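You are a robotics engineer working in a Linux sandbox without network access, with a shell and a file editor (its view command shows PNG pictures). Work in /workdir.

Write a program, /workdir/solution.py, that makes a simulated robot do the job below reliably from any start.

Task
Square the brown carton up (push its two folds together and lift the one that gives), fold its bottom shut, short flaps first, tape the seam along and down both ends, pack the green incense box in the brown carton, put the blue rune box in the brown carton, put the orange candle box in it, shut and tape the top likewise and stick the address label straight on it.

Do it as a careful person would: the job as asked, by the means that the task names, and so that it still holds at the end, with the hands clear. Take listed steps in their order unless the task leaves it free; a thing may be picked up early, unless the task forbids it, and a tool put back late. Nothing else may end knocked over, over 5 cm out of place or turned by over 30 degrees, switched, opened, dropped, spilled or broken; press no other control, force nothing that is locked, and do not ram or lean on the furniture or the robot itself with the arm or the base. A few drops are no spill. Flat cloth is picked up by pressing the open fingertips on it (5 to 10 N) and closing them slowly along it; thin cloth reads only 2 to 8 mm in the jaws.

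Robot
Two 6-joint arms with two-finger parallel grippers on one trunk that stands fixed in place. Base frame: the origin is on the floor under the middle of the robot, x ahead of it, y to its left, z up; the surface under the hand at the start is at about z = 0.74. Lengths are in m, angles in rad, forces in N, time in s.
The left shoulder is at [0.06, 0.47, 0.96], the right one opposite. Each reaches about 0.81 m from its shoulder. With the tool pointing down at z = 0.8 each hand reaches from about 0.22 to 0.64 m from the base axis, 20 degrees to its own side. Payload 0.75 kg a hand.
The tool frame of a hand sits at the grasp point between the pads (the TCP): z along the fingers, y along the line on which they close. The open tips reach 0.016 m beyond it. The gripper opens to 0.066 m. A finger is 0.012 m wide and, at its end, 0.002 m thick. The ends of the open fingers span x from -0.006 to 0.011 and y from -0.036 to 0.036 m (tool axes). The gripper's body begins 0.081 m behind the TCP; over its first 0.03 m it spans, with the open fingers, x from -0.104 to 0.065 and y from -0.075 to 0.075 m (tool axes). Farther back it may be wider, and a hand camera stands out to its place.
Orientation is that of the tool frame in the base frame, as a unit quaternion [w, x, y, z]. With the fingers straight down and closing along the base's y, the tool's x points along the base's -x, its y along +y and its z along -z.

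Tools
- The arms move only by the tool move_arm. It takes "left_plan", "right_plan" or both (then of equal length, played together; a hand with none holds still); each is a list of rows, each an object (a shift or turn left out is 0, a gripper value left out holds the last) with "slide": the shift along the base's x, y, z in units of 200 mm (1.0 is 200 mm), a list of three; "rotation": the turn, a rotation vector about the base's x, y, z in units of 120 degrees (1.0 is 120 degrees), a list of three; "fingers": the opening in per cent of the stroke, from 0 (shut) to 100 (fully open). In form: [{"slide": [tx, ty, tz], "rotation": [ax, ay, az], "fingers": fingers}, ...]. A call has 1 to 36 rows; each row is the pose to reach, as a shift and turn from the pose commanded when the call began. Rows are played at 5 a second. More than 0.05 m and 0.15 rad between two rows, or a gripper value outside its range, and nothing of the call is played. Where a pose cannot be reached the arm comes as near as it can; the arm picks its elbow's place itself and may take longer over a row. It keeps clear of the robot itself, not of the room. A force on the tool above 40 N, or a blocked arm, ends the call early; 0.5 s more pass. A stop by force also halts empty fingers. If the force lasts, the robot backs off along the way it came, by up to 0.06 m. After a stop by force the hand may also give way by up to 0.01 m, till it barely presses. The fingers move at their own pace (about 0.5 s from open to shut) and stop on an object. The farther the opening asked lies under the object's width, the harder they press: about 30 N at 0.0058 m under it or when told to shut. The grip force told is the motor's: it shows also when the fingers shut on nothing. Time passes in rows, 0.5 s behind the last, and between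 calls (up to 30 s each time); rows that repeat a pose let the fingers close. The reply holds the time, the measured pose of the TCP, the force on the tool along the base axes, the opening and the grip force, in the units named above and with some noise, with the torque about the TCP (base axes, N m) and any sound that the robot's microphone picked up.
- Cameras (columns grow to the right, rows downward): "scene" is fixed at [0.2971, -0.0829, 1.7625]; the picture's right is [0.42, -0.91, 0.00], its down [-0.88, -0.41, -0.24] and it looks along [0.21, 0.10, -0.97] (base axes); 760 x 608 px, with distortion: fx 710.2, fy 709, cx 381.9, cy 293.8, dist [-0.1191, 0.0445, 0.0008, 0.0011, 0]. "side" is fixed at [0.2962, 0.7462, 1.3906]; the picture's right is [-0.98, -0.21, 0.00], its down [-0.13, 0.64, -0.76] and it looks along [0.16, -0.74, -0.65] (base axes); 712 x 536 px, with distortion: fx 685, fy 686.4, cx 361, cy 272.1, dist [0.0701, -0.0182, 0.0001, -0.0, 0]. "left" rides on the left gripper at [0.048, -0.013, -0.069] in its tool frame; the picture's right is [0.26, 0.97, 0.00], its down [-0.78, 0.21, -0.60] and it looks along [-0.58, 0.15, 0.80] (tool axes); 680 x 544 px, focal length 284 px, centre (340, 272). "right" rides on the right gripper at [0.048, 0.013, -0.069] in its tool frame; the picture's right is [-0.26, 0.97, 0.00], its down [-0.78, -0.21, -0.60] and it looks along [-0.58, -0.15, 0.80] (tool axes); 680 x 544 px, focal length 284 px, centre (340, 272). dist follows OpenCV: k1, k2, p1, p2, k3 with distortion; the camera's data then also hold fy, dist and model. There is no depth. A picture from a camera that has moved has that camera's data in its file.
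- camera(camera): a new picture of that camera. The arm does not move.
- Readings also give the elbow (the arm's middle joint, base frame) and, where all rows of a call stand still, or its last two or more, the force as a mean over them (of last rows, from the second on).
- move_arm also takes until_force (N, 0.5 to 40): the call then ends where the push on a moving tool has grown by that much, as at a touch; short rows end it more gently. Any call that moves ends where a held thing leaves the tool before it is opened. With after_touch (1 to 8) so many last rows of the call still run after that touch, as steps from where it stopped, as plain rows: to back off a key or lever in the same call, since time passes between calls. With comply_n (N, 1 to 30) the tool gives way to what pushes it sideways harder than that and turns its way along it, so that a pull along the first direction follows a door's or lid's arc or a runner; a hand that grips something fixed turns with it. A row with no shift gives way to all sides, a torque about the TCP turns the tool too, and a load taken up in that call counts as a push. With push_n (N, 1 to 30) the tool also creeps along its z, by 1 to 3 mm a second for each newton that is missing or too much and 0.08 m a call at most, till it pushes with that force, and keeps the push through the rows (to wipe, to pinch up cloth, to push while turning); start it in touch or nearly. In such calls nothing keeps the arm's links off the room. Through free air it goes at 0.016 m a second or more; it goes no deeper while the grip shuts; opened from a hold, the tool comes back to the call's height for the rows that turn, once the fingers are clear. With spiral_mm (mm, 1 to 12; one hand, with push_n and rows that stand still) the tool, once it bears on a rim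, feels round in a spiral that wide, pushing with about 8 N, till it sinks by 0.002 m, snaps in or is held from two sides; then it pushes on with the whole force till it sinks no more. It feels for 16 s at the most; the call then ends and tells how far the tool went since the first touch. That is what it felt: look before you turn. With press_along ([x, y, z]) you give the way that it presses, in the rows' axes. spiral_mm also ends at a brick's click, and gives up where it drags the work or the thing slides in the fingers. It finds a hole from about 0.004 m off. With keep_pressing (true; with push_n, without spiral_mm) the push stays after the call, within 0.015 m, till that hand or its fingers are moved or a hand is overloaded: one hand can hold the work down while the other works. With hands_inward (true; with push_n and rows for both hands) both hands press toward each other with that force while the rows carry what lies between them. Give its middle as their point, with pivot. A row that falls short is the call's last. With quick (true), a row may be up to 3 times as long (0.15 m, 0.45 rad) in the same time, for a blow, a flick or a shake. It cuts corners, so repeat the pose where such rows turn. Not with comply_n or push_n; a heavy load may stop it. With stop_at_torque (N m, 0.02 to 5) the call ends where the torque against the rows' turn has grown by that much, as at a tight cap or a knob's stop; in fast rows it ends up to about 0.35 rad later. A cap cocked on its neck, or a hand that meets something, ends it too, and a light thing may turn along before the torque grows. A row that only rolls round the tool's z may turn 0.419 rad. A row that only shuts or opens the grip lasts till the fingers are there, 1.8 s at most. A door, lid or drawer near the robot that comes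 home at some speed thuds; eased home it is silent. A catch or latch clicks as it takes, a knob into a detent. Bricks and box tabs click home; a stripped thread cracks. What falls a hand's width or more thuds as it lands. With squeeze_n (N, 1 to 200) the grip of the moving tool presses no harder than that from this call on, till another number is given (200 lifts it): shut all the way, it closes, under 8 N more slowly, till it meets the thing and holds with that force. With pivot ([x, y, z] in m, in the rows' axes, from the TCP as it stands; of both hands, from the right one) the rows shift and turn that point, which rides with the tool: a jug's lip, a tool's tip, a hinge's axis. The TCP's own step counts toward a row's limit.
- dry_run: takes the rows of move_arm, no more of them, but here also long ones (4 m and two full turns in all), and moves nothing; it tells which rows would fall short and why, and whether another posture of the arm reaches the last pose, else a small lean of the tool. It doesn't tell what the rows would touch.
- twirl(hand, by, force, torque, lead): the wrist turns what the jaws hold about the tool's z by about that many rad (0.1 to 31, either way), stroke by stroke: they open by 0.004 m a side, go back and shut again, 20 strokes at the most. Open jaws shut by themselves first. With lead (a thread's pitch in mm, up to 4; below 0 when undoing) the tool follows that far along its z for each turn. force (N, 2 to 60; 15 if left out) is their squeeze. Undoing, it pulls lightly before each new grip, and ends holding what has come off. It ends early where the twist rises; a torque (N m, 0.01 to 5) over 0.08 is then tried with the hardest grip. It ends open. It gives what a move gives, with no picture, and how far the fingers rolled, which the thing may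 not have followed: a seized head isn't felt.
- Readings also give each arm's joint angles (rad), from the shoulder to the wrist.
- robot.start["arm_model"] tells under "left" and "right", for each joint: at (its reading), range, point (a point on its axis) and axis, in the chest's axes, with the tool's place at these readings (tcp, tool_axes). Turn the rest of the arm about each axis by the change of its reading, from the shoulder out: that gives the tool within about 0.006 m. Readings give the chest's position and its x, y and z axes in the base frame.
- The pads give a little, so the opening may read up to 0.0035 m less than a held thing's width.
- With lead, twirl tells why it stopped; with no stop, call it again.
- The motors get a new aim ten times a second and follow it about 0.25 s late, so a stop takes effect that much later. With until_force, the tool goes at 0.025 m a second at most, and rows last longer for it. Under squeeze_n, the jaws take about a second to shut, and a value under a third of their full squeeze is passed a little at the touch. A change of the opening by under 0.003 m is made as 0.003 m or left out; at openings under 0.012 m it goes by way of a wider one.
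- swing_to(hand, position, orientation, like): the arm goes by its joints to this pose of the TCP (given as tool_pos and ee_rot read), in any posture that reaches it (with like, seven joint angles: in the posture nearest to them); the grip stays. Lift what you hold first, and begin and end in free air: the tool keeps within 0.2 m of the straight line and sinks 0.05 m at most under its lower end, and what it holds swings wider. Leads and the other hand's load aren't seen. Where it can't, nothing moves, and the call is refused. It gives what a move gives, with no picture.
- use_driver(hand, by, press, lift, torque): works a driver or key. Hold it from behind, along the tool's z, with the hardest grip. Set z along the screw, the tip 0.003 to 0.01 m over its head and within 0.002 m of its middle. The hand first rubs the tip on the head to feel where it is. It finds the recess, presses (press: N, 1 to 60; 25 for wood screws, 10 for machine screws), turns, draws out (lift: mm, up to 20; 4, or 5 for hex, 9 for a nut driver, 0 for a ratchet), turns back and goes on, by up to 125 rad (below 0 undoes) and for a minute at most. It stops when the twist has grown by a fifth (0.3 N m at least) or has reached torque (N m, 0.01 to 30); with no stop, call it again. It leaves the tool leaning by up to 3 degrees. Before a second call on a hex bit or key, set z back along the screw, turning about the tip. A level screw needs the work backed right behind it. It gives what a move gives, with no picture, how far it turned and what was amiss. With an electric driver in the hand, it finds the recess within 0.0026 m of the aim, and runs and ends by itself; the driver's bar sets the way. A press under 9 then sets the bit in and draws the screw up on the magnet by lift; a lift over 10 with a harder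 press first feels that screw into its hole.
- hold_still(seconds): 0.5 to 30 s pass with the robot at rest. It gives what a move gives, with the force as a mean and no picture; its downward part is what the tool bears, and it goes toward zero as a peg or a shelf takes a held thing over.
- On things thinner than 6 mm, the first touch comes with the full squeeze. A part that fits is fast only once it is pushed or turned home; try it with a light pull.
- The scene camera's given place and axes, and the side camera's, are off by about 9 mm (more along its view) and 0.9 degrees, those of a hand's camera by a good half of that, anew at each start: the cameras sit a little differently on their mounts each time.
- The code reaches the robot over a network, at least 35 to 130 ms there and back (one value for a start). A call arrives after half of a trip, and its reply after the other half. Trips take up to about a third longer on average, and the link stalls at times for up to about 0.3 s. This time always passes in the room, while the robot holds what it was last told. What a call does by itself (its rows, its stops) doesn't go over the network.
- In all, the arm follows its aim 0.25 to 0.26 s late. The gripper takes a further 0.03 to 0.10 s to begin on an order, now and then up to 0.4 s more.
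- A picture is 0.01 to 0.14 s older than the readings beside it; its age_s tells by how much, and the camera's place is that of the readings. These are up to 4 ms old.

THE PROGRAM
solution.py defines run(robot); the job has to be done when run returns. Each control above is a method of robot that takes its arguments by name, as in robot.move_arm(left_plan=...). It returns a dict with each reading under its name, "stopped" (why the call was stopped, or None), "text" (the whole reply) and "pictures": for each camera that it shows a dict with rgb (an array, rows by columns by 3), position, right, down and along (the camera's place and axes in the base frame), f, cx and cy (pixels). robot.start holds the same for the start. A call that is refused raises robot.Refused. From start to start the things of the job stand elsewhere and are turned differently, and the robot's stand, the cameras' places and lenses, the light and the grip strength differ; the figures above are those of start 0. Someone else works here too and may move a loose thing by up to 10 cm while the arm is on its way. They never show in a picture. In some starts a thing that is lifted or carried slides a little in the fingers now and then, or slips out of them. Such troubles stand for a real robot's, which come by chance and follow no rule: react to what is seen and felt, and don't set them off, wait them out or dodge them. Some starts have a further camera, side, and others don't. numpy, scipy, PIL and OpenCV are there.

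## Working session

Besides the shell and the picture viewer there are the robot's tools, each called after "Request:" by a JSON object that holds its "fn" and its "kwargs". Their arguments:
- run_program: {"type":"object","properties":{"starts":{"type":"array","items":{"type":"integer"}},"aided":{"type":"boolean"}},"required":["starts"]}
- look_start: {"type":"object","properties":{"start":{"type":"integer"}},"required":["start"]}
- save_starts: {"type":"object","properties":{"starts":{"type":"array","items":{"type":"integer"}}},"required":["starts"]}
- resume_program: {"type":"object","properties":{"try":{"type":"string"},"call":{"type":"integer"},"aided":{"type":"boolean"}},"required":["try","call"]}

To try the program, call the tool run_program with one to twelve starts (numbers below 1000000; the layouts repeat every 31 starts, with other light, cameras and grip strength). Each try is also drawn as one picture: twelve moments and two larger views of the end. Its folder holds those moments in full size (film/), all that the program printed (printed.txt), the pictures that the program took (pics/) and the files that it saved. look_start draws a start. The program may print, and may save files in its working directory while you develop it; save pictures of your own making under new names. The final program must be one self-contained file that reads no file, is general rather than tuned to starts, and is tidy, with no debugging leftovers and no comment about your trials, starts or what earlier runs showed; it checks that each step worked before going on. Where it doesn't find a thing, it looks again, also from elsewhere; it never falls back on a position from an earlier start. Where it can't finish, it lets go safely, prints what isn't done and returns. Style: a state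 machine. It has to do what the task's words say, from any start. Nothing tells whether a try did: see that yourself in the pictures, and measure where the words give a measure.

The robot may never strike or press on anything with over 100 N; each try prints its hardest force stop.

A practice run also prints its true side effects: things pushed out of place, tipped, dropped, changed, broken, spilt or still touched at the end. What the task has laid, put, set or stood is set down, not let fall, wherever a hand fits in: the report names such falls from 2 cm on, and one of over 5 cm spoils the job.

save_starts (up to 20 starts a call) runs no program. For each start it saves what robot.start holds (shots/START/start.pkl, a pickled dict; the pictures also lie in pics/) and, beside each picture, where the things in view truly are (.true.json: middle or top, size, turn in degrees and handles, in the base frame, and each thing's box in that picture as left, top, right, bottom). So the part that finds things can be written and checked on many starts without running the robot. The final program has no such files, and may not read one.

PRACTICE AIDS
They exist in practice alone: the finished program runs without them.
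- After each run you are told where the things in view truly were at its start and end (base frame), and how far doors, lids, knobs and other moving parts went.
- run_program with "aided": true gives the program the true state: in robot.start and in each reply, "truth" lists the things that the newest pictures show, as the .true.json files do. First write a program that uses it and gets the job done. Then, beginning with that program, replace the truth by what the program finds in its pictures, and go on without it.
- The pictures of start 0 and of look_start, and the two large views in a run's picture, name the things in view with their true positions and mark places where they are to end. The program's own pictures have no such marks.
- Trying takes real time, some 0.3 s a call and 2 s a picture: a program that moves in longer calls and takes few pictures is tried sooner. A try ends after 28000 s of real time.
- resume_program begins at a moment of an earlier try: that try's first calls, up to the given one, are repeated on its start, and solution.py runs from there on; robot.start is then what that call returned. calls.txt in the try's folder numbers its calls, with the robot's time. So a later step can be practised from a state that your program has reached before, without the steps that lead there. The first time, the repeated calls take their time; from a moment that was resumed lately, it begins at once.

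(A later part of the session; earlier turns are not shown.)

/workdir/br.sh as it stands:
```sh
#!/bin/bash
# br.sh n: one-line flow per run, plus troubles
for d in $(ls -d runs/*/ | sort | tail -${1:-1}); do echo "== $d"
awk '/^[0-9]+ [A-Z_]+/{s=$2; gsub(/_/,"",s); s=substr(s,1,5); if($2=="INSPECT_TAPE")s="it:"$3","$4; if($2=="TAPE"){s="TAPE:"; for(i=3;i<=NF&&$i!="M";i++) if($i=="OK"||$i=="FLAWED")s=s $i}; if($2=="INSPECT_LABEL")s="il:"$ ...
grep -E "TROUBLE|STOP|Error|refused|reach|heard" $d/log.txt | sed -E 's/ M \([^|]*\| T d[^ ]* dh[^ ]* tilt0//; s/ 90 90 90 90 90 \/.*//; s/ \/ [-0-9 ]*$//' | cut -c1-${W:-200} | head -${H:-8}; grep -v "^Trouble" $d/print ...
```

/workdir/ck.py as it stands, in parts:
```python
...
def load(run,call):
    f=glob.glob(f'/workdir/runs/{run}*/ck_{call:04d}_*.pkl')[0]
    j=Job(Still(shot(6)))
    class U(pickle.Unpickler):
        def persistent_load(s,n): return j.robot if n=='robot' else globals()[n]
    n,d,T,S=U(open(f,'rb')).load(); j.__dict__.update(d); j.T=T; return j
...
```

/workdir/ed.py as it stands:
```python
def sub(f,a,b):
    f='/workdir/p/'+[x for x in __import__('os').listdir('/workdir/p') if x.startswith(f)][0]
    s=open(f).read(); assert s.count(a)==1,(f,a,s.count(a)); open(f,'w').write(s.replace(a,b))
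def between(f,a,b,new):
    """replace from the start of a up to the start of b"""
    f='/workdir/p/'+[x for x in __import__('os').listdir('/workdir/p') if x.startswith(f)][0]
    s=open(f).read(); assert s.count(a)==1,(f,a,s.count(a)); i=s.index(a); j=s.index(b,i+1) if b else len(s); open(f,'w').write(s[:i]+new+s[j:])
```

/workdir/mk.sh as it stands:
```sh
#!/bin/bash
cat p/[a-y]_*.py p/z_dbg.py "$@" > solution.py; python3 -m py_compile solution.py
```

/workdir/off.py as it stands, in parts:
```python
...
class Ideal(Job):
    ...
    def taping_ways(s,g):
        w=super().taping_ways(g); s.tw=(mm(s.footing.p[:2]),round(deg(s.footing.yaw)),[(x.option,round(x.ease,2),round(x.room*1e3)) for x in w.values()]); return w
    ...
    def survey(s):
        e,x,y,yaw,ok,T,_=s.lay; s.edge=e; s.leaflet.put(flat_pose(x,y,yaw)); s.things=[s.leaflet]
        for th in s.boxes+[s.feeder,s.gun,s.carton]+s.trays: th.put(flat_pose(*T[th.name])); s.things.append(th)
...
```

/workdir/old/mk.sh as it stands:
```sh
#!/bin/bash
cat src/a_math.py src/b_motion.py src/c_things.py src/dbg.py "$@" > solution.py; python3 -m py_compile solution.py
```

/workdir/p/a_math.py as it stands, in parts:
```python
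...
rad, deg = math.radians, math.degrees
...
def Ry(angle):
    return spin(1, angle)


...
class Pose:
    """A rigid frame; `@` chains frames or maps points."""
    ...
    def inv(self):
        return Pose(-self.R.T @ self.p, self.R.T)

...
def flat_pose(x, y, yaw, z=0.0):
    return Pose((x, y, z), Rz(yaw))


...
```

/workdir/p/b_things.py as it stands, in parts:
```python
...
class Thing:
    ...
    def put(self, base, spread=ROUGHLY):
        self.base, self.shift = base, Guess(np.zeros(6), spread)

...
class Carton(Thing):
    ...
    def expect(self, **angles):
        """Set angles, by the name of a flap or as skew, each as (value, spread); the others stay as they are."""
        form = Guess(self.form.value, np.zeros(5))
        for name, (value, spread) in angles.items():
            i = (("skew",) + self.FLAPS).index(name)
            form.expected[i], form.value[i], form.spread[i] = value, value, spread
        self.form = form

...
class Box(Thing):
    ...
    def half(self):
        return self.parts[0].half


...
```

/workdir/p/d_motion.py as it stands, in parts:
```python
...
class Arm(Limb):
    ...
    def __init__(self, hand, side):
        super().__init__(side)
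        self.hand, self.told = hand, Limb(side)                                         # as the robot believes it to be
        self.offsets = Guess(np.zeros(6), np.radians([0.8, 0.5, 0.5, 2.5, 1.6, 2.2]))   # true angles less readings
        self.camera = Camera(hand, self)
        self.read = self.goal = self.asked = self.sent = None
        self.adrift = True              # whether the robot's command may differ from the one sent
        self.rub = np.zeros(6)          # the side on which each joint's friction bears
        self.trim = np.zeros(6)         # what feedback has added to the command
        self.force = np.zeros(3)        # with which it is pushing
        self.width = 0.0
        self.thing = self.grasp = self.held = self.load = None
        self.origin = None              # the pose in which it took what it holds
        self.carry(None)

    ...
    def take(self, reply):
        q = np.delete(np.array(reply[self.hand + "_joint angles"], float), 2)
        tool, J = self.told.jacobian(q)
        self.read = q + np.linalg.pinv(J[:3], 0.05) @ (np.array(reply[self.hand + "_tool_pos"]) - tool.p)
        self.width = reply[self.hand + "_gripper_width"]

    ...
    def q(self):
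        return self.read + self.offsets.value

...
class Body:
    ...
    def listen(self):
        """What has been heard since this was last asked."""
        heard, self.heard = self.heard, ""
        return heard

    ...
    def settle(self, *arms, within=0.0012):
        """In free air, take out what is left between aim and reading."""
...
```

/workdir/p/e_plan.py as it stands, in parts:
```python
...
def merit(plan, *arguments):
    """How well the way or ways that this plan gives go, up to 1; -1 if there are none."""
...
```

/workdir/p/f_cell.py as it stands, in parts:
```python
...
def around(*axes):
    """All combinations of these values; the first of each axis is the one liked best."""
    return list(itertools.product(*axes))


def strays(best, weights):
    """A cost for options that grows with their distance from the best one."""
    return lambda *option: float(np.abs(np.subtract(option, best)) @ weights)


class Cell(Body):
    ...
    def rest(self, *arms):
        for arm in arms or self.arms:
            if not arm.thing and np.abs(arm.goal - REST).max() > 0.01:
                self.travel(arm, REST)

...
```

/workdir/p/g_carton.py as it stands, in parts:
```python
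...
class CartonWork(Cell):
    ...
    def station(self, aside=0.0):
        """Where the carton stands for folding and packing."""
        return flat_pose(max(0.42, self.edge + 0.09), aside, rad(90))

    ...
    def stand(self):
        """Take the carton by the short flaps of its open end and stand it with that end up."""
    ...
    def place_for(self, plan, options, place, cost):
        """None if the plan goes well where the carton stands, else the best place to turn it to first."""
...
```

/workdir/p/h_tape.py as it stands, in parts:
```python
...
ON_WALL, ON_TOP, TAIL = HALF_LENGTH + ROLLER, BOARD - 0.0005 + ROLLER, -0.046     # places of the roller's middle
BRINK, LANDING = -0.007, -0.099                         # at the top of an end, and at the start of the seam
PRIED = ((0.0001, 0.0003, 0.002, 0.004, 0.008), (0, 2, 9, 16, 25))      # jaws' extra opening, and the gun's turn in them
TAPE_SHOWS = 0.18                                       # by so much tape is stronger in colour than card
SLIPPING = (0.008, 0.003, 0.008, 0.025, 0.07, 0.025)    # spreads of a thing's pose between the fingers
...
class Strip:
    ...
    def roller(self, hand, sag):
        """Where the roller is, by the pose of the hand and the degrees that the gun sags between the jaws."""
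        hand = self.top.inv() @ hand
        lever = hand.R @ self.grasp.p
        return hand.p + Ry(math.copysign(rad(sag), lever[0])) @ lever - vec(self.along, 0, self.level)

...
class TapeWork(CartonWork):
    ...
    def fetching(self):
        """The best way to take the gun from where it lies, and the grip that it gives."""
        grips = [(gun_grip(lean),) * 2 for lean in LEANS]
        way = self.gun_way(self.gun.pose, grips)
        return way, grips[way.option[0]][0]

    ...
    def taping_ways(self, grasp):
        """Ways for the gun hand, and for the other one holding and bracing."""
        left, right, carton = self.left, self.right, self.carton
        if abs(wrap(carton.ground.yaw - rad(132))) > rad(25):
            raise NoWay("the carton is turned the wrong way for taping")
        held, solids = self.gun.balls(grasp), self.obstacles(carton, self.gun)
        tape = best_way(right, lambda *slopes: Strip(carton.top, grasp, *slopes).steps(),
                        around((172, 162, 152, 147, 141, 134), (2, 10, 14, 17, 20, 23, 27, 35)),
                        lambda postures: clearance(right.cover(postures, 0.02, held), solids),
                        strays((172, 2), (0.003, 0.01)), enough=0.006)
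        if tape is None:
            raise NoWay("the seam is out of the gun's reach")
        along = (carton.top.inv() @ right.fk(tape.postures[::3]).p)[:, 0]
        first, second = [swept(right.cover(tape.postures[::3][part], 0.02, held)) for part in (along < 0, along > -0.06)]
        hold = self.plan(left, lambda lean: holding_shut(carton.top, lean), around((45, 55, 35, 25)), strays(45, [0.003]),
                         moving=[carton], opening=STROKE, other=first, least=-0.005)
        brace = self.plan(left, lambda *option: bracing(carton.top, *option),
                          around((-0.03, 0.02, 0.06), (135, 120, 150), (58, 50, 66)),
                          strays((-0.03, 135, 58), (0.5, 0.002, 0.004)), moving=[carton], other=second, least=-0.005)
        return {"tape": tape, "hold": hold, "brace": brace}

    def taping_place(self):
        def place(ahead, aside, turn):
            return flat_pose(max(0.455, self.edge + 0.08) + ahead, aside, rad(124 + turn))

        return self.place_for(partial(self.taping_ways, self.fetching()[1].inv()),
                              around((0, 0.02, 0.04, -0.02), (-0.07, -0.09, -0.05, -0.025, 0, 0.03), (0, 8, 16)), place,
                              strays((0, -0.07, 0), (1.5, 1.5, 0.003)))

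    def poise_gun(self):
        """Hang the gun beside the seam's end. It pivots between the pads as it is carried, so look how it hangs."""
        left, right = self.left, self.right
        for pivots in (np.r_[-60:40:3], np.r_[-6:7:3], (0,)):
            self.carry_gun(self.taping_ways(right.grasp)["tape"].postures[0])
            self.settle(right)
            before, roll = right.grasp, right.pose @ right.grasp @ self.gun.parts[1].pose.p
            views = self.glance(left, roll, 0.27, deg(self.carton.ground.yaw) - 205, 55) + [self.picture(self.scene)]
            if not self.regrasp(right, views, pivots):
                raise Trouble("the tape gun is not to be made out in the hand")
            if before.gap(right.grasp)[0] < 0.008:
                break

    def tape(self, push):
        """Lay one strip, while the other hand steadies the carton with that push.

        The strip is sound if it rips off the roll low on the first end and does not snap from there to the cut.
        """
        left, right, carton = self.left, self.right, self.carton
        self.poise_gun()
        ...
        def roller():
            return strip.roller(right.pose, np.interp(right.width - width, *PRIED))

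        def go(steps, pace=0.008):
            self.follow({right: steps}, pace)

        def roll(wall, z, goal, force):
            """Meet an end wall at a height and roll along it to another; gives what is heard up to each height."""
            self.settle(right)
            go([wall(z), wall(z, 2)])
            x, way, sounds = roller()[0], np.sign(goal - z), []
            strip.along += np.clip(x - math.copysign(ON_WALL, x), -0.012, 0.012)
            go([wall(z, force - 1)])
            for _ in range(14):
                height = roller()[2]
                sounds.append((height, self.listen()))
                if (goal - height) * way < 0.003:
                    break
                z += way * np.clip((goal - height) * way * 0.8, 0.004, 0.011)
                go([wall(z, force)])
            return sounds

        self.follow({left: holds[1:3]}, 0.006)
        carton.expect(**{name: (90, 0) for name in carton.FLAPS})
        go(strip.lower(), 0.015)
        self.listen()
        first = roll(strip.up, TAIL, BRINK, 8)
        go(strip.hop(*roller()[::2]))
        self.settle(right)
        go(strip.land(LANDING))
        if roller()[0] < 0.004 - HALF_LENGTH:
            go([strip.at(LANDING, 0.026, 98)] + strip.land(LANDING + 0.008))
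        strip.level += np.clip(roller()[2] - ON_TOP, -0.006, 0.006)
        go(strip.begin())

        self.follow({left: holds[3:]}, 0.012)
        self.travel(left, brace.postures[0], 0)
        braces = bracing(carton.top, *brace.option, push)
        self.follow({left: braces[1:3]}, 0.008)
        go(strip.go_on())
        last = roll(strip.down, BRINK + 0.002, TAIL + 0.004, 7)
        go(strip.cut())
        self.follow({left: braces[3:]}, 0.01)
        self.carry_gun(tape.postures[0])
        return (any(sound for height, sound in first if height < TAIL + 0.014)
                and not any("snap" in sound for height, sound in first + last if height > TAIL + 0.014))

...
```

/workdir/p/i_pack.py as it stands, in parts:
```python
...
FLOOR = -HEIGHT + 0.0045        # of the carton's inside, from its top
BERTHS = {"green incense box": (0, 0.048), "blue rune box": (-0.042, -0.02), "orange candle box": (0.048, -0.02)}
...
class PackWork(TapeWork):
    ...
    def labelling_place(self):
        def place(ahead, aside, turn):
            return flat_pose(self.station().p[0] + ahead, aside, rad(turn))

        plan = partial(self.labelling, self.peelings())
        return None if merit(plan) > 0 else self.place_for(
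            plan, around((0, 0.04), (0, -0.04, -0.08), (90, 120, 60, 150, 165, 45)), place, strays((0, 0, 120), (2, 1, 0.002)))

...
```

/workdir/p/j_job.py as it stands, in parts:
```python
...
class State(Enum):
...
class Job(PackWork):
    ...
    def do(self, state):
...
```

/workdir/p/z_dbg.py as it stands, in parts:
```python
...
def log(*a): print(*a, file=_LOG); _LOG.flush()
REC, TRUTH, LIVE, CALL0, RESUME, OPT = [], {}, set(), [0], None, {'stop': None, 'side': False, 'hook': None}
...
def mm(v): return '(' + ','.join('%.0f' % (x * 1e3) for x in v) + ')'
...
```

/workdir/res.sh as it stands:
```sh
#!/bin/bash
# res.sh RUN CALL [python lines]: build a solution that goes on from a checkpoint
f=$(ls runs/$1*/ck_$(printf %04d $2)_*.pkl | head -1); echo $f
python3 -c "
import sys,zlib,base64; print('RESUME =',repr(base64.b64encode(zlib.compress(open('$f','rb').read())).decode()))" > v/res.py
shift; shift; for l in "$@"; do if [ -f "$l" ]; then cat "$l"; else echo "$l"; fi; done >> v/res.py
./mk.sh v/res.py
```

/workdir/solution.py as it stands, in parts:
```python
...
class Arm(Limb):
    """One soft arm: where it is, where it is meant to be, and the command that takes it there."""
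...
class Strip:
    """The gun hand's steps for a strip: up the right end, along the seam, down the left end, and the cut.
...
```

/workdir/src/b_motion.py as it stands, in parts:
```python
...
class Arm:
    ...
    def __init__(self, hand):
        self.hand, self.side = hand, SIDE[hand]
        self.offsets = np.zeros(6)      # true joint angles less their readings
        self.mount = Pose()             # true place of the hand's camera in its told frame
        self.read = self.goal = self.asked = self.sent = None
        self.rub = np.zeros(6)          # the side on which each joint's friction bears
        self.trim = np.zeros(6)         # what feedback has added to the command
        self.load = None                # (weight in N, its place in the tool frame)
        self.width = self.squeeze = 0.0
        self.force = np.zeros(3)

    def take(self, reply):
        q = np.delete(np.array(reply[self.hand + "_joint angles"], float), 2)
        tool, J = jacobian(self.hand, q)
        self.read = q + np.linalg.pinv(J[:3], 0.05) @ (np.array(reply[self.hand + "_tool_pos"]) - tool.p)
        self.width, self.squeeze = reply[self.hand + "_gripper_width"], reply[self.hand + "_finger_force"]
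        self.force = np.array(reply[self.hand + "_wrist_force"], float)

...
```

```bash
cd /workdir && cat ed.py && cat > e1.py <<'E'
from ed import *
sub('h', """            self.settle(right)
            go([wall(z), wall(z, 2)])
            x, way, sounds = roller()[0], np.sign(goal - z), []
            strip.along += np.clip(x - math.copysign(ON_WALL, x), -0.012, 0.012)
            go([wall(z, force - 1)])
            for _ in range(14):
                height = roller()[2]
                sounds.append((height, self.listen()))
                if (goal - height) * way < 0.003:
                    break
                z += way * np.clip((goal - height) * way * 0.8, 0.004, 0.011)
                go([wall(z, force)])
            return sounds
""", """            self.settle(right)
            go([wall(z), wall(z, 2)])
            x, way, sounds = roller()[0], np.sign(goal - z), []
            strip.along += np.clip(x - math.copysign(ON_WALL, x), -0.012, 0.012)
            go([wall(z, forces[0])])
            for count in range(1, 15):
                height = roller()[2]
                sounds.append((height, self.listen()))
                if (goal - height) * way < 0.003:
                    break
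                z += way * np.clip((goal - height) * way * 0.8, 0.004, 0.011)
                go([wall(z, forces[min(count, len(forces) - 1)])])
            return sounds
""")
sub('h', "def roll(wall, z, goal, force):", "def roll(wall, z, goal, forces):")
sub('h', "roll(strip.up, TAIL, BRINK, 8)", "roll(strip.up, TAIL, BRINK, (7, 8))")
sub('h', "roll(strip.down, BRINK + 0.002, TAIL + 0.004, 7)", "roll(strip.down, BRINK - 0.002, TAIL + 0.004, LEFT[0])")
sub('h', "strays((172, 2), (0.003, 0.01))", "strays((172, 2), (0.003, 0.02))")
sub('h', "TAPE_SHOWS = 0.18 ", "LEFT = [(5, 6, 7)]\nTAPE_SHOWS = 0.18 ")
E
python3 e1.py && cat > v/t3.py <<'E'
def _h(j):
    for LEFT[0] in VAR:
        log(LEFT[0]); j.tries = 3; j.do(State.TAPE); j.tape_laid = False
OPT['hook'] = _h
E
./res.sh 113_start230 604 v/tt.py v/t3.py "VAR=[(5,6,7),(6,7),(4,5,6),(5,6,7)]"
```

```text
def sub(f,a,b):
    f='/workdir/p/'+[x for x in __import__('os').listdir('/workdir/p') if x.startswith(f)][0]
    s=open(f).read(); assert s.count(a)==1,(f,a,s.count(a)); open(f,'w').write(s.replace(a,b))
def between(f,a,b,new):
    """replace from the start of a up to the start of b"""
    f='/workdir/p/'+[x for x in __import__('os').listdir('/workdir/p') if x.startswith(f)][0]
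    s=open(f).read(); assert s.count(a)==1,(f,a,s.count(a)); i=s.index(a); j=s.index(b,i+1) if b else len(s); open(f,'w').write(s[:i]+new+s[j:])
runs/113_start230/ck_0604_TAPE.pkl
```

Request:
{"fn": "resume_program", "kwargs": {"try": "113_start230", "call": 604, "aided": true}}

```text
start 230: the program ran to its end; ended at 1553 s after 224 calls; force stops 0; side effects: order gun is still touched; order gun does not stay where it was left; picture: runs/117_start230/film.png
truly, at the start (base frame, m): brown carton middle [0.465, 0.085, 0.742], turned -90.0 degrees; green incense box middle [0.408, 0.453, 0.762], turned -174.0 degrees; brown carton inside top [0.42, 0.085, 0.818], turned -90.0 degrees; blue rune box middle [0.663, -0.45, 0.765], turned 102.0 degrees; orange candle box middle [0.572, -0.493, 0.774], turned 113.0 degrees; address label middle [0.416, 0.318, 0.824], turned -177.0 degrees; brown carton left bottom flap middle [0.38, 0.12, 0.748], turned to 0.0 degrees (shut 90.0, open 0.0); brown carton front bottom flap middle [0.376, 0.085, 0.742], turned to 0.0 degrees (shut 90.0, open 0.0); label feeder middle [0.418, 0.292, 0.786], turned -177.0 degrees; brown carton left wall middle [0.465, 0.12, 0.748], turned to 2.0 degrees (shut 90.0, open 0.0); brown carton back bottom flap middle [0.376, -0.065, 0.751], turned to 0.0 degrees (shut 90.0, open 0.0); brown carton left top flap middle [0.55, 0.12, 0.748], turned to 0.0 degrees (shut 90.0, open 0.0); order board middle [0.414, 0.353, 0.744], turned -177.0 degrees; brown carton front top flap middle [0.554, 0.085, 0.742], turned to 0.0 degrees (shut 90.0, open 0.0); brown carton back wall middle [0.465, -0.065, 0.751], turned to 178.0 degrees (shut 90.0, open 0.0); brown carton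 back top flap middle [0.554, -0.065, 0.751], turned to 0.0 degrees (shut 90.0, open 0.0)
truly, at the end (base frame, m): brown carton middle [0.53, -0.037, 0.792], turned -57.0 degrees; green incense box middle [0.431, -0.106, 0.76], turned 125.0 degrees; address label middle [0.416, 0.318, 0.824], turned -177.0 degrees; brown carton front top flap middle [0.498, -0.058, 0.843], turned to 90.3 degrees (shut 90.0, open 0.0); red tape gun middle [0.574, -0.247, 1.011], turned 115.0 degrees; brown carton left top flap middle [0.425, -0.017, 0.839], turned to 90.0 degrees (shut 90.0, open 0.0); brown carton back top flap middle [0.433, -0.1, 0.843], turned to 90.1 degrees (shut 90.0, open 0.0); brown carton right top flap middle [0.506, -0.141, 0.839], turned to 90.0 degrees (shut 90.0, open 0.0); brown carton left wall middle [0.404, 0.015, 0.792], turned to 89.7 degrees (shut 90.0, open 0.0); brown carton back wall middle [0.401, -0.121, 0.792], turned to 90.3 degrees (shut 90.0, open 0.0); carton leaflet middle [0.815, 0.01, 0.873], turned -90.0 degrees; label feeder middle [0.418, 0.292, 0.786], turned -177.0 degrees; tape gun board middle [0.528, -0.418, 0.744], turned 107.0 degrees; order board middle [0.414, 0.353, 0.744], turned -177.0 degrees
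truly, parts that move: brown carton left bottom flap turns from 90 (shut) to 0 (open) degrees: 0 at the start, 0 to 0 on the way, 0 at the end; brown carton front bottom flap turns from 90 (shut) to 0 (open) degrees: 0 at the start, 0 to 90 on the way, 90 at the end; brown carton left wall turns from 90 (shut) to 0 (open) degrees: 2 at the start, 2 to 89.8 on the way, 89.7 at the end; brown carton back bottom flap turns from 90 (shut) to 0 (open) degrees: 0 at the start, 0 to 0 on the way, 0 at the end; brown carton left top flap turns from 90 (shut) to 0 (open) degrees: 0 at the start, 0 to 90 on the way, 90 at the end; brown carton front top flap turns from 90 (shut) to 0 (open) degrees: 0 at the start, 0 to 90.3 on the way, 90.3 at the end; brown carton back wall turns from 90 (shut) to 0 (open) degrees: 178 at the start, 90.2 to 178 on the way, 90.3 at the end; brown carton back top flap turns from 90 (shut) to 0 (open) degrees: 0 at the start, 0 to 90.3 on the way, 90.1 at the end
```

```bash
cd /workdir && sed -E 's/ M \(.*//; s/^(    \([0-9, ]*\)).* (1[34][0-9],-?[0-9]+[^ ]* .*)/\1 \2/' runs/117_start230/log.txt | cut -c1-260 | head -90
```

```text
(5, 6, 7)
    (147, 14) 142,-2rrrr 127,-17r 126,-16 126,-24r 127,-56/-8Sr 199,60/-9S
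604 TAPE rg0.67/9(1,4,-6) rg0.54/9(-0,2,-2) cf0.85 OK
(6, 7)
    (147, 14) 140,5rrS 127,-11r 126,-9 127,-20r 126,-45/-5r 196,63/-7SrS
662 TAPE rg0.56/7(2,2,-1) cf0.73 FLAWED
(4, 5, 6)
    (147, 14) 141,5rrrr 126,-5r 126,-6 127,-17 126,-28r 127,-40r 189,65/-6S
716 TAPE rg0.57/6(-2,3,-1) cf0.72 OK
(5, 6, 7)
    (147, 23) 139,8rrr 126,-8Sr 126,-9 127,-33/-5r 187,63/-6S
773 TAPE rg0.56/5(-4,1,-0) cf0.44 FLAWED
calls 828 cpu 13
```

```bash
cd /workdir && cat > e1.py <<'E'
from ed import *
sub('h', """            go([wall(z, forces[0])])
            for count in range(1, 15):
""", """            go([wall(z, force - 1)])
            for _ in range(14):
""")
sub('h', "go([wall(z, forces[min(count, len(forces) - 1)])])", "go([wall(z, force)])")
sub('h', "def roll(wall, z, goal, forces):", "def roll(wall, z, goal, force):")
sub('h', "roll(strip.up, TAIL, BRINK, (7, 8))", "roll(strip.up, TAIL, BRINK, 8)")
sub('h', "roll(strip.down, BRINK - 0.002, TAIL + 0.004, LEFT[0])", "roll(strip.down, BRINK, TAIL + 0.004, np.interp(right.squeeze, (23, 33), (4.8, 6.8)))")
sub('h', "LEFT = [(5, 6, 7)]\\nTAPE_SHOWS = 0.18 ".replace('\\n','\n'), "TAPE_SHOWS = 0.18 ")
sub('d', "        self.width = 0.0\n", "        self.width = self.squeeze = 0.0\n")
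sub('d', """        self.width = reply[self.hand + "_gripper_width"]""", """        self.width, self.squeeze = reply[self.hand + "_gripper_width"], reply[self.hand + "_finger_force"]""")
between('h', "    def taping_place(self):", "    def poise_gun(self):", '''    def taping_place(self):
        """For the top seam, which lies low, it is far enough out for the wrist to dip beside the robot's base."""
        def place(x, y, turn):
            return flat_pose(max(x, self.edge + 0.08), y, rad(124 + turn))

        best = (0.52, -0.115, 0) if self.carton.bottom_shut else (0.455, -0.07, 0)
        return self.place_for(partial(self.taping_ways, self.fetching()[1].inv()),
                              around((0.455, 0.475, 0.5, 0.52, 0.435), (-0.07, -0.09, -0.115, -0.05, -0.025, 0, 0.03), (0, 8, 16)),
                              place, strays(best, (1.5, 1.5, 0.003)))

''')
E
python3 e1.py; ./br.sh 11 | grep -A1 "113_" | grep -v "^--" | cut -c1-420; python3 - <<'E'
import pickle,glob
for d in sorted(glob.glob('/workdir/runs/113_*')):
    st,rec=pickle.load(open(d+'/rec.pkl','rb')); v=[r[2]['right_finger_force'] for r in rec if 'right_finger_force' in r[2] and 0.0205<r[2]['right_gripper_width']<0.023 and r[2]['right_finger_force']>5]
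    import numpy as np; print(d[-3:],np.percentile(v,[2,10,50,90,98]))
E
cat t45.py | head -30; cat par.sh; sed -n '/def merit_at/,/def place_for/p' p/g_carton.py
```

```text
== runs/113_start219/
SURVE SQUAR STAND TRUEU BEND SHORT SHORT LONGF CREAS TURN TAKEG TAPE:OK it:##0.62,##0.51 PUTGU TURN TIPOV STAND SPREA SPREA PICK STOW PICK!437 RECOV PICK STOW PICK STOW SHORT LONGF CREAS TURN TAKEG TAPE:OK it:##0.61,##0.44 PUTGU PEEL STICK il:True addre(5,-28,53)-0 M-0.1 
== runs/113_start226/
SURVE SQUAR STAND TRUEU BEND SHORT LONGF CREAS TURN TAKEG TAPE:OK it:##0.60,##0.51 PUTGU TURN TIPOV STAND SPREA SPREA PICK!386 RECOV PICK!398 RECOV PICK!410 RECOV PICK!422 RECOV PICK!434 
== runs/113_start227/
SURVE LINEU SQUAR STAND BEND SHORT LONGF CREAS TURN TAKEG TAPE:OK it:##0.33,##0.56 PUTGU TURN TIPOV STAND SPREA SPREA PICK!382 RECOV PICK!405 RECOV PICK!430 RECOV PICK!452 RECOV PICK!477 
== runs/113_start228/
SURVE LINEU SQUAR STAND BEND SHORT LONGF CREAS TURN TAKEG TAPE:OK it:##0.52,##0.55 PUTGU TURN TIPOV STAND SPREA SPREA PICK STOW PICK STOW PICK STOW!454 RECOV PICK STOW SHORT LONGF CREAS TURN TAKEG TAPE:FLAWED it:.................-0.13,M TAPE:OK it:##0.43,##0.46 PUTGU PEEL STICK il:True addre(-4,24,53)-0 M-0.2 
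== runs/113_start230/
SURVE LINEU SQUAR STAND BEND SHORT SHORT LONGF CREAS!190 RECOV TURN TAKEG TAPE:OK it:##0.41,##0.48 PUTGU TURN TIPOV STAND SPREA SPREA PICK STOW PICK STOW PICK STOW SHORT LONGF CREAS TURN TAKEG TAPE:OK it:##0.46,.....0.00 TAPE:OK it:##0.46,.....0.02 TAPE:OK it:##0.49,.....0.02 PUTGU TAKEG TAPE:OK it:##0.43,##0.51 PUTGU PEEL STICK il:True addre(5,-32,54)1 M0.5 
== runs/113_start231/
SURVE LINEU SQUAR STAND TRUEU BEND SHORT SHORT LONGF CREAS TURN TAKEG TAPE:OK it:##0.56,##0.54 PUTGU TURN TIPOV STAND SPREA SPREA PICK STOW PICK!452 RECOV PICK STOW PICK STOW SHORT LONGF CREAS TURN TAKEG TAPE:OK it:##0.59,##0.61 PUTGU PEEL STICK il:True addre(6,-30,53)1 M1.9 
== runs/113_start233/
SURVE LINEU SQUAR STAND TRUEU BEND SHORT SHORT LONGF CREAS TURN TAKEG TAPE:OK it:##0.63,##0.63 PUTGU TURN TIPOV STAND SPREA SPREA PICK STOW PICK STOW PICK STOW SHORT LONGF CREAS TURN TAKEG TAPE:OK it:##0.61,##0.62 PUTGU PEEL STICK il:True addre(4,25,53)1 M0.4 
219 [31.5 31.7 32.  32.4 32.7]
226 [30.348 30.6   31.    31.4   31.5  ]
227 [32.26 32.65 33.   33.45 33.6 ]
228 [24.4  24.6  25.05 25.4  25.6 ]
230 [21.4 21.6 22.  22.4 22.6]
231 [32.5 32.7 33.  33.4 33.6]
233 [32.344 32.7   33.    33.3   33.5  ]
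__name__='x'; exec(open('/workdir/off.py').read())
for n in map(int,sys.argv[1:]):
    j=Ideal(n); j.ws=[]; j.survey(); j.rest(); c=j.carton; c.bottom_shut=True; c.stand(); c.put(j.station()); c.expect(skew=(90,0),**{f:(-40,0) for f in c.FLAPS}); out=[]
    for b in j.boxes:
        a=j.arm_for(b); m=merit(j.picking,a,b,min(STROKE,2*b.half[1]+0.02)); out.append(f'{m:.2f}')
        if m<0.25: w=j.draw_near(a,b); out.append(str(w and w.option)+'%.2f'%merit(j.picking,a,b,min(STROKE,2*b.half[1]+0.02)))
        j.things.remove(b); c.contents[b]=flat_pose(*BERTHS[b.name],0,FLOOR+b.half[2])
    print(n,' '.join(out),flush=True)
#!/bin/bash
# par.sh script [layouts]: two processes
export OMP_NUM_THREADS=1 OPENBLAS_NUM_THREADS=1; s=$1; shift; a=(${@:-$(seq 0 30)}); e=(); o=()
for i in "${!a[@]}"; do (( i % 2 )) && o+=(${a[i]}) || e+=(${a[i]}); done
python3 $s ${e[@]} > v/o1.txt 2>&1 & python3 $s ${o[@]} > v/o2.txt 2>&1; wait; cat v/o1.txt v/o2.txt | cut -c1-${W:-230}
    def merit_at(self, ground, plan, *arguments):
        """How well a plan would go with the carton at that place."""
        kept = self.carton.ground
        self.carton.put(ground)
        worth = merit(plan, *arguments)
        self.carton.put(kept)
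        return worth

    def station(self, aside=0.0):
        """Where the carton stands for folding and packing."""
        return flat_pose(max(0.42, self.edge + 0.09), aside, rad(90))

    def depth(self):
        """How far ahead the middle of the lying carton should be."""
        return min(0.465, self.leaflet.ground.p[0] - 0.145) if self.leaflet in self.things else 0.465

    def tilted(self, footing, angle, lift=0.0):
        """The carton's middle when it is rolled about its length by an angle, its lowest edge so far over the table."""
        height = HALF_WIDTH * abs(math.sin(angle)) + self.carton.foot * math.cos(angle)
        return footing @ Pose(Z * (TABLE + height + lift), Rx(angle))

    def rolling(self, start, end, angles, lift):
        """Frames of the carton's middle as it is lifted a little, taken to another footing and angle and set down."""
        middle = [self.tilted(start.toward(end, t), np.interp(t, (0, 1), angles), lift) for t in np.linspace(0, 1, 9)]
        return [self.tilted(start, angles[0])] + middle + [self.tilted(end, angles[1])]

    # -------------------------------------------------------------- flat

    def flat_room(self, grounds):
        """How far the flat carton's outline stays from everything else at these places."""
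        rim = Solid(FLAT_MIDDLE.moved(Z * (TABLE + 0.005)), (LENGTH + WIDTH + BOARD, 2 * ON_FLAPS, 0))
        return self.room_for(rim, grounds, self.carton)

    def squaring_ways(self, drift):
        def make(arm):
            stages = squaring(arm, self.carton.ground, drift)
            return [step for steps in stages.values() for step in steps[:-1:8] + steps[-1:]]

        return self.plan_both(make, [()], moving=[self.carton])

    def squaring_merit(self, ground, drift):
        """How well the carton can be squared from there, and then stood up."""
        squared = ground @ Pose(X * (WIDTH / 2 * math.cos(rad(self.carton.skew)) - drift - 0.015))
        worth = min((self.flat_room([ground]) + 0.008) / 0.015, (ground.p[0] - self.edge) / 0.06)
        for place, *plan in ((ground, self.squaring_ways, drift), (squared, self.standing_ways)):
            worth = min(worth, self.merit_at(place, *plan)) if worth > 0 else worth
        return worth

    def berth(self):
        """A better place to square the carton than where it lies, if there is one and it is needed; else None."""
        def place(ahead, aside, turn):
            return flat_pose(self.depth() + ahead, aside, rad(90 + turn))

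        ground = self.carton.ground
        here = max(self.squaring_merit(ground, drift) for drift in DRIFTS) if abs(wrap(ground.yaw - rad(90))) < rad(13) else -1
        if here > 0.6:
            return None
        options = around((0, -0.02, 0.02, -0.04), np.r_[-0.025:0.1:0.012], (0, 8, -8), DRIFTS)
        best, worth = best_of(options, lambda *option: self.squaring_merit(place(*option[:3]), option[3]),
                              strays((0, 0.05, 0, DRIFTS[0]), (4, 1.5, 0.015, 1)))
        shift, turn = ground.gap(place(*best[:3]))
        return None if here > (0 if shift < 0.015 and turn < rad(3) else max(0, worth - 0.3)) else place(*best[:3])

    def line_up(self, end):
        """Slide the flat carton to another place under two fingertips."""
        carton = self.carton
        start, finish = carton.ground @ FLAT_MIDDLE, end @ FLAT_MIDDLE

        def slide(ahead, aside):
            return [start.toward(finish, t).moved(vec(ahead, aside, 0) * math.sin(math.pi * t)) for t in np.linspace(0, 1, 9)]

        middles = slide(*max(around((0, -0.025, 0.025, -0.05), (0, -0.025, 0.025)), key=lambda bulge: min(
            self.flat_room([middle @ FLAT_MIDDLE.inv() for middle in slide(*bulge)[2:]]), 0.008) - 0.05 * norm(bulge)))

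        def make(arm, heading, lean):
            points = [middle @ vec(arm.side * 0.09, 0, TABLE + 0.012) for middle in middles]
            steps = [touch(Pose(), point, aim(heading * arm.side, lean), REAR_CORNER,
                           -Z * 7 + (point - before) / max(norm(point - before), 0.002) * 2.5)
                     for before, point in zip(points[:1] + points, points + points[-1:])]
            return [steps[0].moved(Z * 0.03), steps[0].moved(0)] + steps + [steps[-1].moved(0), steps[-1].moved(Z * 0.03)]

        ways = self.plan_both(make, around((-60, -80, -40), (20, 30, 10)), touching=[carton])
        self.approach(ways, 0)
        self.confirm(carton)
        self.follow({arm: way.steps[1:] for arm, way in ways.items()}, 0.008)
        carton.put(end)
        self.watch()

    def square(self):
        """Push the folds together. Taken too low the right one does not give, taken too high the finger slips over it."""
        carton, left, right = self.carton, self.left, self.right
        drift = max(DRIFTS, key=partial(self.squaring_merit, carton.ground))
        self.approach(self.squaring_ways(drift), 0)
        self.confirm(carton)
        beside = {arm: squaring(arm, carton.ground, drift)["beside"][-1] for arm in self.arms}
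        levels = self.feel(beside, TABLE, REAR_CORNER)
        levels[right] += self.fold_bias
        stages = {arm: squaring(arm, carton.ground, drift, levels[arm], carton.skew) for arm in self.arms}

        def stage(name, pace):
            """Tells how much farther apart than meant the fingertips then are."""
            self.follow({arm: stages[arm][name] for arm in self.arms}, pace)
            return norm(left.pose @ FORE_CORNER - right.pose @ FORE_CORNER) - norm(left.aim @ FORE_CORNER - right.aim @ FORE_CORNER)

        self.follow({arm: stages[arm]["beside"][1:] for arm in self.arms})
        self.settle(right, within=0.0006)
        stage("touch", 0.003)
        gap = stage("press", 0.01)
        if gap > -0.012:
            gap = stage("break", 0.01)
        if abs(gap) > 0.012:
            self.fold_bias += math.copysign(0.0013, gap)
            if gap > 0:
                self.follow({arm: [Step(step.pose, step.force * 0.6, step.at).moved(0) for step in stages[arm]["break"][::-4]]
                             for arm in self.arms}, 0.01)
            self.follow({arm: stages[arm]["beside"][:1] for arm in self.arms}, 0.01)
            raise Trouble("the carton has stayed flat")
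        carton.put(carton.ground @ Pose(-X * (drift + 0.005)))
        stage("swing", 0.01)
        stage("leave", 0.01)
        self.watch(skew=(80, 30))

    # -------------------------------------------------------------- turning

    def standing_ways(self):
        """Ways to carry the carton to its station by the short flaps. One that stands already is sheared there till it is true."""
        carton = self.carton
        frames = self.rolling(self.footing, self.station(), (-math.pi / 2 * carton.lying, 0), 0.01)
        skews = np.interp(range(len(frames)), (1, 9), (90 if carton.lying else carton.skew, 90))
        places = list(zip(frames, skews))
        if not carton.lying:
            places[-1:-1] = [(frames[-2] @ Pose(R=Rz(rad(90 - skew))), skew) for skew in (100, 110, SHEARED, SHEARED, 105, 90)]

        def make(arm, lean, across, roll):
            end, splay = Pose(X * arm.side * LENGTH / 2), np.interp(range(len(places)), (1, 5), (carton.flap(arm.hand), -22))
            grip = Pose(R=Rz(rad(90 * arm.side))) @ Pose((0, across, 0.055), aim(90, lean, roll))
            steps = [Step(frame @ end @ Pose(Z * HEIGHT / 2, Rz(rad(skew - 90))) @ end.inv() @ hinge(arm.hand, angle) @ grip, Z * 0.4)
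                     for (frame, skew), angle in zip(places, splay)]
            return [steps[0].backed(0.046)] + steps + [steps[-1].backed(0.045)]

        leans = (25, 15, 32, 38, 45) if carton.lying else (0, 15, -15)
        return self.plan_both(make, around(leans, (-0.015, 0, 0.015, 0.03), (180, 172, 188)),
                              strays((leans[0], -0.015 * carton.lying, 180), (0.004, 1, 0.008)), moving=[carton], opening=0.04)

    def stand(self):
        """Take the carton by the short flaps of its open end and stand it with that end up."""
        carton = self.carton
        paths = self.come_to(carton, self.standing_ways(), 0.04)
        self.follow({arm: steps[1:2] for arm, steps in paths.items()}, 0.015)
        self.grip(self.arms, 0)
        if min(arm.width for arm in self.arms) < 0.001:
            raise Trouble("a hand has missed its flap")
        carton.stand()
        carton.put(self.station())
        carton.expect(skew=(90, 0))
        self.follow({arm: steps[2:-2] for arm, steps in paths.items()}, 0.012)
        self.settle(*self.arms)
        self.follow({arm: steps[-2:-1] for arm, steps in paths.items()}, 0.003)
        self.grip(self.arms, STROKE)
        self.follow({arm: steps[-1:] for arm, steps in paths.items()})
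        self.watch(skew=(90, 0) if carton.bottom_shut else (85, 6), left=(-5, 12), right=(-5, 12), near=(0, 4), far=(0, 4))

    def swept_room(self, footings):
        """How far the foot of the standing carton stays from everything else at these places."""
        return self.room_for(Solid(Z * (TABLE + 0.005), (2 * HALF_LENGTH, 2 * HALF_WIDTH, 0)), footings, self.carton)

    def turning_ways(self, end):
        """Ways to slide the standing carton to a footing with two opposite corners caught between the open fingers."""
        def footings():
            return [self.footing.toward(end, t) for t in np.linspace(0, 1, 7)]

        def make(arm, swivel, lean):
            corner, heading = vec(HALF_LENGTH, -HALF_WIDTH, 0) * arm.side, inward(arm) - 45
            point = corner + Rz(rad(heading - swivel)) @ X * STROKE / 2 + Z * (TABLE + self.carton.foot + 0.02)
            steps = [touch(footing, point, aim(heading + swivel, lean), FORE_CORNER, -unit(corner) * 2.5)
                     for footing in footings()]
            return ([steps[0].backed(0.04), steps[0].backed(0.004)] + steps
                    + [steps[-1], steps[-1].backed(0.004), steps[-1].backed(0.04)])

        if self.swept_room(footings()[2:]) < min(0.004, self.swept_room([self.footing])):
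            raise Trouble("there is no room to turn the carton")
        return self.plan_both(make, around((0, 12, -12, 22, -22), (45, 35, 55, 27)), strays((0, 45), (0.003, 0.002)),
                              moving=[self.carton], opening=STROKE)

    def handle(self, paths):
        """Close in on the carton with both open hands and move it."""
        self.follow({arm: steps[1:3] for arm, steps in paths.items()}, 0.006)
        self.follow({arm: steps[3:] for arm, steps in paths.items()}, 0.008)

    def turn(self, end):
        paths = self.come_to(self.carton, self.turning_ways(end), STROKE)
        self.carton.put(end)
        self.handle(paths)
        self.watch()

    def place_for(self, plan, options, place, cost):
```

```bash
cd /workdir && cat p/i_pack.py | sed -n '/def labelling_place/,$p' ; cat > t63.py <<'E'
__name__='x'; exec(open('/workdir/off.py').read())
for n in map(int,sys.argv[1:]):
    j=Ideal(n); j.ws=[]; j.survey(); j.rest(); c=j.carton; c.bottom_shut=True; c.stand(); c.put(j.station()); c.expect(skew=(90,0),**{f:(75,0) for f in c.FLAPS}); c.form.value=c.form.expected.copy()
    for b in j.boxes: j.things.remove(b); c.contents[b]=flat_pose(*BERTHS[b.name],0,FLOOR+b.half[2])
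    t=time.time(); p=j.taping_place(); t=time.time()-t; m0=merit(j.turning_ways,p); c.put(p); G=j.fetching()[1].inv(); w=j.taping_ways(G)
    s=f"{n} e{j.edge:.2f} {p.p[0]:.3f} {p.p[1]:.3f} {deg(p.yaw):.0f} turn{m0:.2f} {t:.0f}s "+' '.join(f"{k[0]}{v.option}e{v.ease:.2f}r{v.room:.1f}" for k,v in w.items())
    ms=[]
    for dx,dy,dh,pv in ((.008,0,0,0),(-.008,0,0,0),(0,.008,0,0),(0,0,3,0),(0,0,-3,0),(0,0,0,-7),(0,0,0,7)):
        c.put(flat_pose(p.p[0]+dx,p.p[1]+dy,p.yaw+rad(dh)))
        try: ms.append(str(j.taping_ways(Pose(X*0.003)@Pose(R=Ry(rad(pv)))@Pose(-X*0.003)@G)['tape'].option[1]))
        except Trouble as e: ms.append('X')
    c.put(p); c.taped=True; c.expect(**{f:(90,0) for f in c.FLAPS}); c.form.value=c.form.expected.copy(); q=j.labelling_place()
    print(s.replace(' ',' ').replace(', ',','),','.join(ms),'lab',q and (mm(q.p[:2]),round(deg(q.yaw)),round(merit(j.turning_ways,q),2)),flush=True)
E
./par.sh t63.py
```

```text
    def labelling_place(self):
        def place(ahead, aside, turn):
            return flat_pose(self.station().p[0] + ahead, aside, rad(turn))

        plan = partial(self.labelling, self.peelings())
        return None if merit(plan) > 0 else self.place_for(
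            plan, around((0, 0.04), (0, -0.04, -0.08), (90, 120, 60, 150, 165, 45)), place, strays((0, 0, 120), (2, 1, 0.002)))

    def label_on_feeder(self, views):
        return agreement(self.feeder, views, self.things, [0]) > SURE

    def peel(self):
        left, feeder = self.left, self.feeder
        if not self.label_on_feeder(self.spot(feeder)):
            raise Trouble("there is no label on the feeder")
        way = self.labelling(self.peelings())["peel"]
        steps = self.come_to(feeder, {left: way}, 0.026)[left]
        self.follow({left: steps[1:2]}, 0.01)
        self.settle(left)
        self.follow({left: steps[2:3]}, 0.006)
        self.label_hold = grip = way.option[1:]
        hanging = Pose(X * PINCH, Ry(rad(grip[0] + 13))) @ Pose(-X * PINCH)
        self.take(left, self.label, label_grip(Pose(), grip, PINCH, 0).pose.inv() @ hanging, -1)
        self.follow({left: steps[3:]}, 0.006)

    def stick(self):
        left, right, label = self.left, self.right, self.label
        lay, press = self.laying(*self.label_hold).values()
        self.approach({left: lay}, None)
        self.confirm(self.carton)
        views, held = [self.picture(self.scene)], left.pose @ left.grasp
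        label.put(held)
        seen = self.track(label, views, HANGING, (8, 5, 3, 2)) > SURE
        if not seen and self.label_on_feeder(views):
            self.release(left, 0.02)
            raise Trouble("the label has stayed on the feeder")
        frame = self.label_frame(*lay.option)
        steps = sticking(frame @ Pose(R=Rz(wrap(held.yaw - label.pose.yaw) * seen)), *self.label_hold)
        self.follow({left: steps[:-2]}, 0.005)
        left.carry(None)
        label.put(frame)
        self.label_laid = True
        self.approach({right: press}, 0)
        self.follow({right: dabbing(frame, 0.04, *press.option)[1:4]}, 0.008)
        self.grip([left], 0.012)
        self.follow({left: steps[-2:]}, 0.006)
        self.rest(left)
        dabs = [step for x in (0.01, -0.02, -0.048) for step in dabbing(frame, x, *press.option)[1:]]
        self.follow({right: dabbing(frame, 0.04, *press.option)[4:] + dabs}, 0.008)
        self.withdraw(right)

    def label_is_on(self):
        """Look whether the label lies on the carton's top, and straight."""
        label, views = self.label, self.look_round()
        self.locate(views)
        return (self.track(label, views, ROUGHLY, (20, 12, 6, 3, 2)) > SURE
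                and abs(wrap(label.pose.yaw - self.carton.ground.yaw, math.pi)) < rad(8))
0 e0.33 0.500 -0.090 124 turn0.96 27s t(147,17)e0.20r0.9 h(35,)e0.38r2.4 b(0.06,135,58)e0.16r1.2 17,20,17,17,17,17,14 lab None
2 e0.30 0.500 -0.115 132 turn0.96 26s t(141,20)e0.23r1.5 h(45,)e0.17r2.7 b(0.06,135,58)e0.25r1.2 17,20,20,20,17,17,17 lab None
4 e0.25 0.500 -0.090 124 turn0.96 26s t(147,17)e0.20r0.9 h(35,)e0.38r2.4 b(0.06,135,58)e0.16r1.2 17,20,17,17,17,17,14 lab None
6 e0.30 0.500 -0.115 132 turn0.96 27s t(141,20)e0.23r1.5 h(45,)e0.17r2.7 b(0.06,135,58)e0.25r1.2 17,20,20,20,17,17,17 lab None
8 e0.29 0.520 -0.115 132 turn0.96 26s t(134,17)e0.22r1.4 h(45,)e0.19r2.7 b(0.06,135,58)e0.17r1.2 17,17,17,17,17,17,14 lab None
10 e0.26 0.500 -0.090 124 turn0.94 27s t(147,17)e0.20r0.9 h(35,)e0.38r2.4 b(0.06,135,58)e0.16r1.2 17,20,17,17,17,17,14 lab None
12 e0.28 0.500 -0.090 124 turn0.90 29s t(147,17)e0.20r0.9 h(35,)e0.38r2.4 b(0.06,135,58)e0.16r1.2 17,20,17,17,17,17,14 lab None
14 e0.23 0.500 -0.090 124 turn0.90 27s t(147,17)e0.20r0.9 h(35,)e0.38r2.4 b(0.06,135,58)e0.16r1.2 17,20,17,17,17,17,14 lab None
16 e0.18 0.455 -0.070 124 turn0.90 26s t(141,20)e0.19r1.1 h(35,)e0.31r2.4 b(0.02,135,58)e0.22r1.2 20,27,20,27,20,27,23 lab None
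18 e0.30 0.500 -0.115 132 turn0.96 27s t(141,20)e0.23r1.5 h(45,)e0.17r2.7 b(0.06,135,58)e0.25r1.2 17,20,20,20,17,17,17 lab None
20 e0.24 0.500 -0.090 124 turn0.96 28s t(147,17)e0.20r0.9 h(35,)e0.38r2.4 b(0.06,135,58)e0.16r1.2 17,20,17,17,17,17,14 lab None
22 e0.24 0.500 -0.090 124 turn0.96 28s t(134,17)e0.20r0.9 h(35,)e0.38r2.4 b(0.06,135,58)e0.16r1.2 14,20,17,X,17,17,14 lab None
24 e0.30 0.500 -0.115 132 turn0.96 29s t(141,20)e0.23r1.5 h(45,)e0.17r2.7 b(0.06,135,58)e0.25r1.2 17,20,20,20,17,17,17 lab ('(460,0)', 120, 1.0)
26 e0.29 0.475 -0.070 124 turn0.91 28s t(141,20)e0.18r1.2 h(35,)e0.34r2.4 b(0.06,135,58)e0.30r1.2 20,20,20,20,20,17,23 lab None
28 e0.20 0.500 -0.090 124 turn0.91 28s t(147,17)e0.20r0.9 h(35,)e0.38r2.4 b(0.06,135,58)e0.16r1.2 17,20,17,17,17,17,14 lab None
30 e0.29 0.500 -0.115 132 turn0.96 28s t(141,20)e0.23r1.5 h(45,)e0.17r2.7 b(0.06,135,58)e0.25r1.2 17,20,20,20,17,17,17 lab None
1 e0.24 0.475 -0.115 124 turn0.94 27s t(141,20)e0.30r1.2 h(35,)e0.36r2.4 b(0.06,135,58)e0.19r1.2 20,20,20,20,20,17,23 lab None
3 e0.36 0.475 -0.115 124 turn0.93 27s t(141,20)e0.30r1.2 h(35,)e0.36r2.4 b(0.06,135,58)e0.19r1.2 20,20,20,20,20,17,23 lab None
5 e0.33 0.520 -0.050 132 turn0.86 27s t(134,17)e0.21r1.8 h(35,)e0.37r2.4 b(0.06,135,58)e0.31r1.2 14,17,17,17,14,17,14 lab None
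7 e0.30 0.500 -0.115 132 turn0.90 26s t(141,20)e0.23r1.5 h(45,)e0.17r2.7 b(0.06,135,58)e0.25r1.2 17,20,20,20,17,17,17 lab ('(420,0)', 165, 0.98)
9 e0.30 0.500 -0.090 124 turn0.94 26s t(147,17)e0.20r0.9 h(35,)e0.38r2.4 b(0.06,135,58)e0.16r1.2 17,20,17,17,17,17,14 lab None
11 e0.34 0.500 -0.115 132 turn0.96 24s t(147,20)e0.19r1.2 h(45,)e0.17r2.7 b(0.06,135,58)e0.25r1.2 17,20,20,20,17,17,17 lab None
13 e0.32 0.500 -0.115 132 turn0.90 27s t(141,20)e0.23r1.5 h(45,)e0.17r2.7 b(0.06,135,58)e0.25r1.2 17,20,20,20,17,17,17 lab None
15 e0.25 0.500 -0.090 124 turn0.96 27s t(147,17)e0.20r0.9 h(35,)e0.38r2.4 b(0.06,135,58)e0.16r1.2 17,20,17,17,17,17,14 lab None
17 e0.26 0.500 -0.115 132 turn0.96 27s t(147,20)e0.19r1.5 h(45,)e0.17r2.7 b(0.06,135,58)e0.25r1.2 17,20,20,20,20,17,17 lab None
19 e0.34 0.520 -0.115 132 turn0.96 26s t(134,17)e0.22r1.4 h(45,)e0.19r2.7 b(0.06,135,58)e0.17r1.2 17,17,17,17,17,17,14 lab ('(435,-80)', 165, 0.93)
21 e0.30 0.500 -0.090 124 turn0.96 28s t(141,17)e0.20r0.9 h(35,)e0.38r2.4 b(0.06,135,58)e0.16r1.2 17,20,17,17,17,17,14 lab ('(420,0)', 90, 0.96)
23 e0.30 0.500 -0.090 124 turn0.96 30s t(147,17)e0.20r0.9 h(35,)e0.38r2.4 b(0.06,135,58)e0.16r1.2 17,20,17,17,17,17,14 lab None
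25 e0.29 0.520 -0.115 132 turn0.96 28s t(134,17)e0.22r1.4 h(45,)e0.19r2.7 b(0.06,135,58)e0.17r1.2 17,17,17,17,17,17,14 lab None
27 e0.22 0.500 -0.090 124 turn0.96 27s t(147,17)e0.20r0.9 h(35,)e0.38r2.4 b(0.06,135,58)e0.16r1.2 17,20,17,17,17,17,14 lab None
29 e0.30 0.520 -0.050 132 turn0.96 27s t(134,17)e0.21r1.8 h(35,)e0.37r2.4 b(0.06,135,58)e0.31r1.2 14,17,17,17,14,17,14 lab None
```

```bash
cd /workdir && cat > e1.py <<'E'
from ed import *
between('h', "    def taping_place(self):", "    def poise_gun(self):", '''    def taping_place(self):
        def place(ahead, aside, turn):
            return flat_pose(max(0.455, self.edge + 0.08) + ahead, aside, rad(124 + turn))

        return self.place_for(partial(self.taping_ways, self.fetching()[1].inv()),
                              around((0, 0.02, 0.04, -0.02), (-0.07, -0.09, -0.05, -0.025, 0, 0.03), (0, 8, 16)), place,
                              strays((0, -0.07, 0), (1.5, 1.5, 0.003)))

''')
E
python3 e1.py; cat > v/t3.py <<'E'
_S = Strip.__init__; CUR = [0, 0]
def _s(s, top, grasp, steep, low): _S(s, top, grasp, steep, max(low, CUR[0]))
Strip.__init__ = _s
_int = np.interp
def _h(j):
    global np
    for CUR[:] in VAR:
        Arm.squeeze = property(lambda a: 23 + (CUR[1] - 4.8) * 5, lambda a, v: None)
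        log(CUR); j.tries = 3; j.do(State.TAPE); j.tape_laid = False
OPT['hook'] = _h
E
./res.sh 113_start230 604 v/tt.py v/t3.py "VAR=[(23,4.8),(27,4.8),(23,3.8),(27,3.8)]"; sed -i 's/np.interp(right.squeeze, (23, 33), (4.8, 6.8))/0.2 + right.squeeze * 0.2/' solution.py; grep -n "right.squeeze" solution.py
```

```text
runs/113_start230/ck_0604_TAPE.pkl
2262:        last = roll(strip.down, BRINK, TAIL + 0.004, 0.2 + right.squeeze * 0.2)
```

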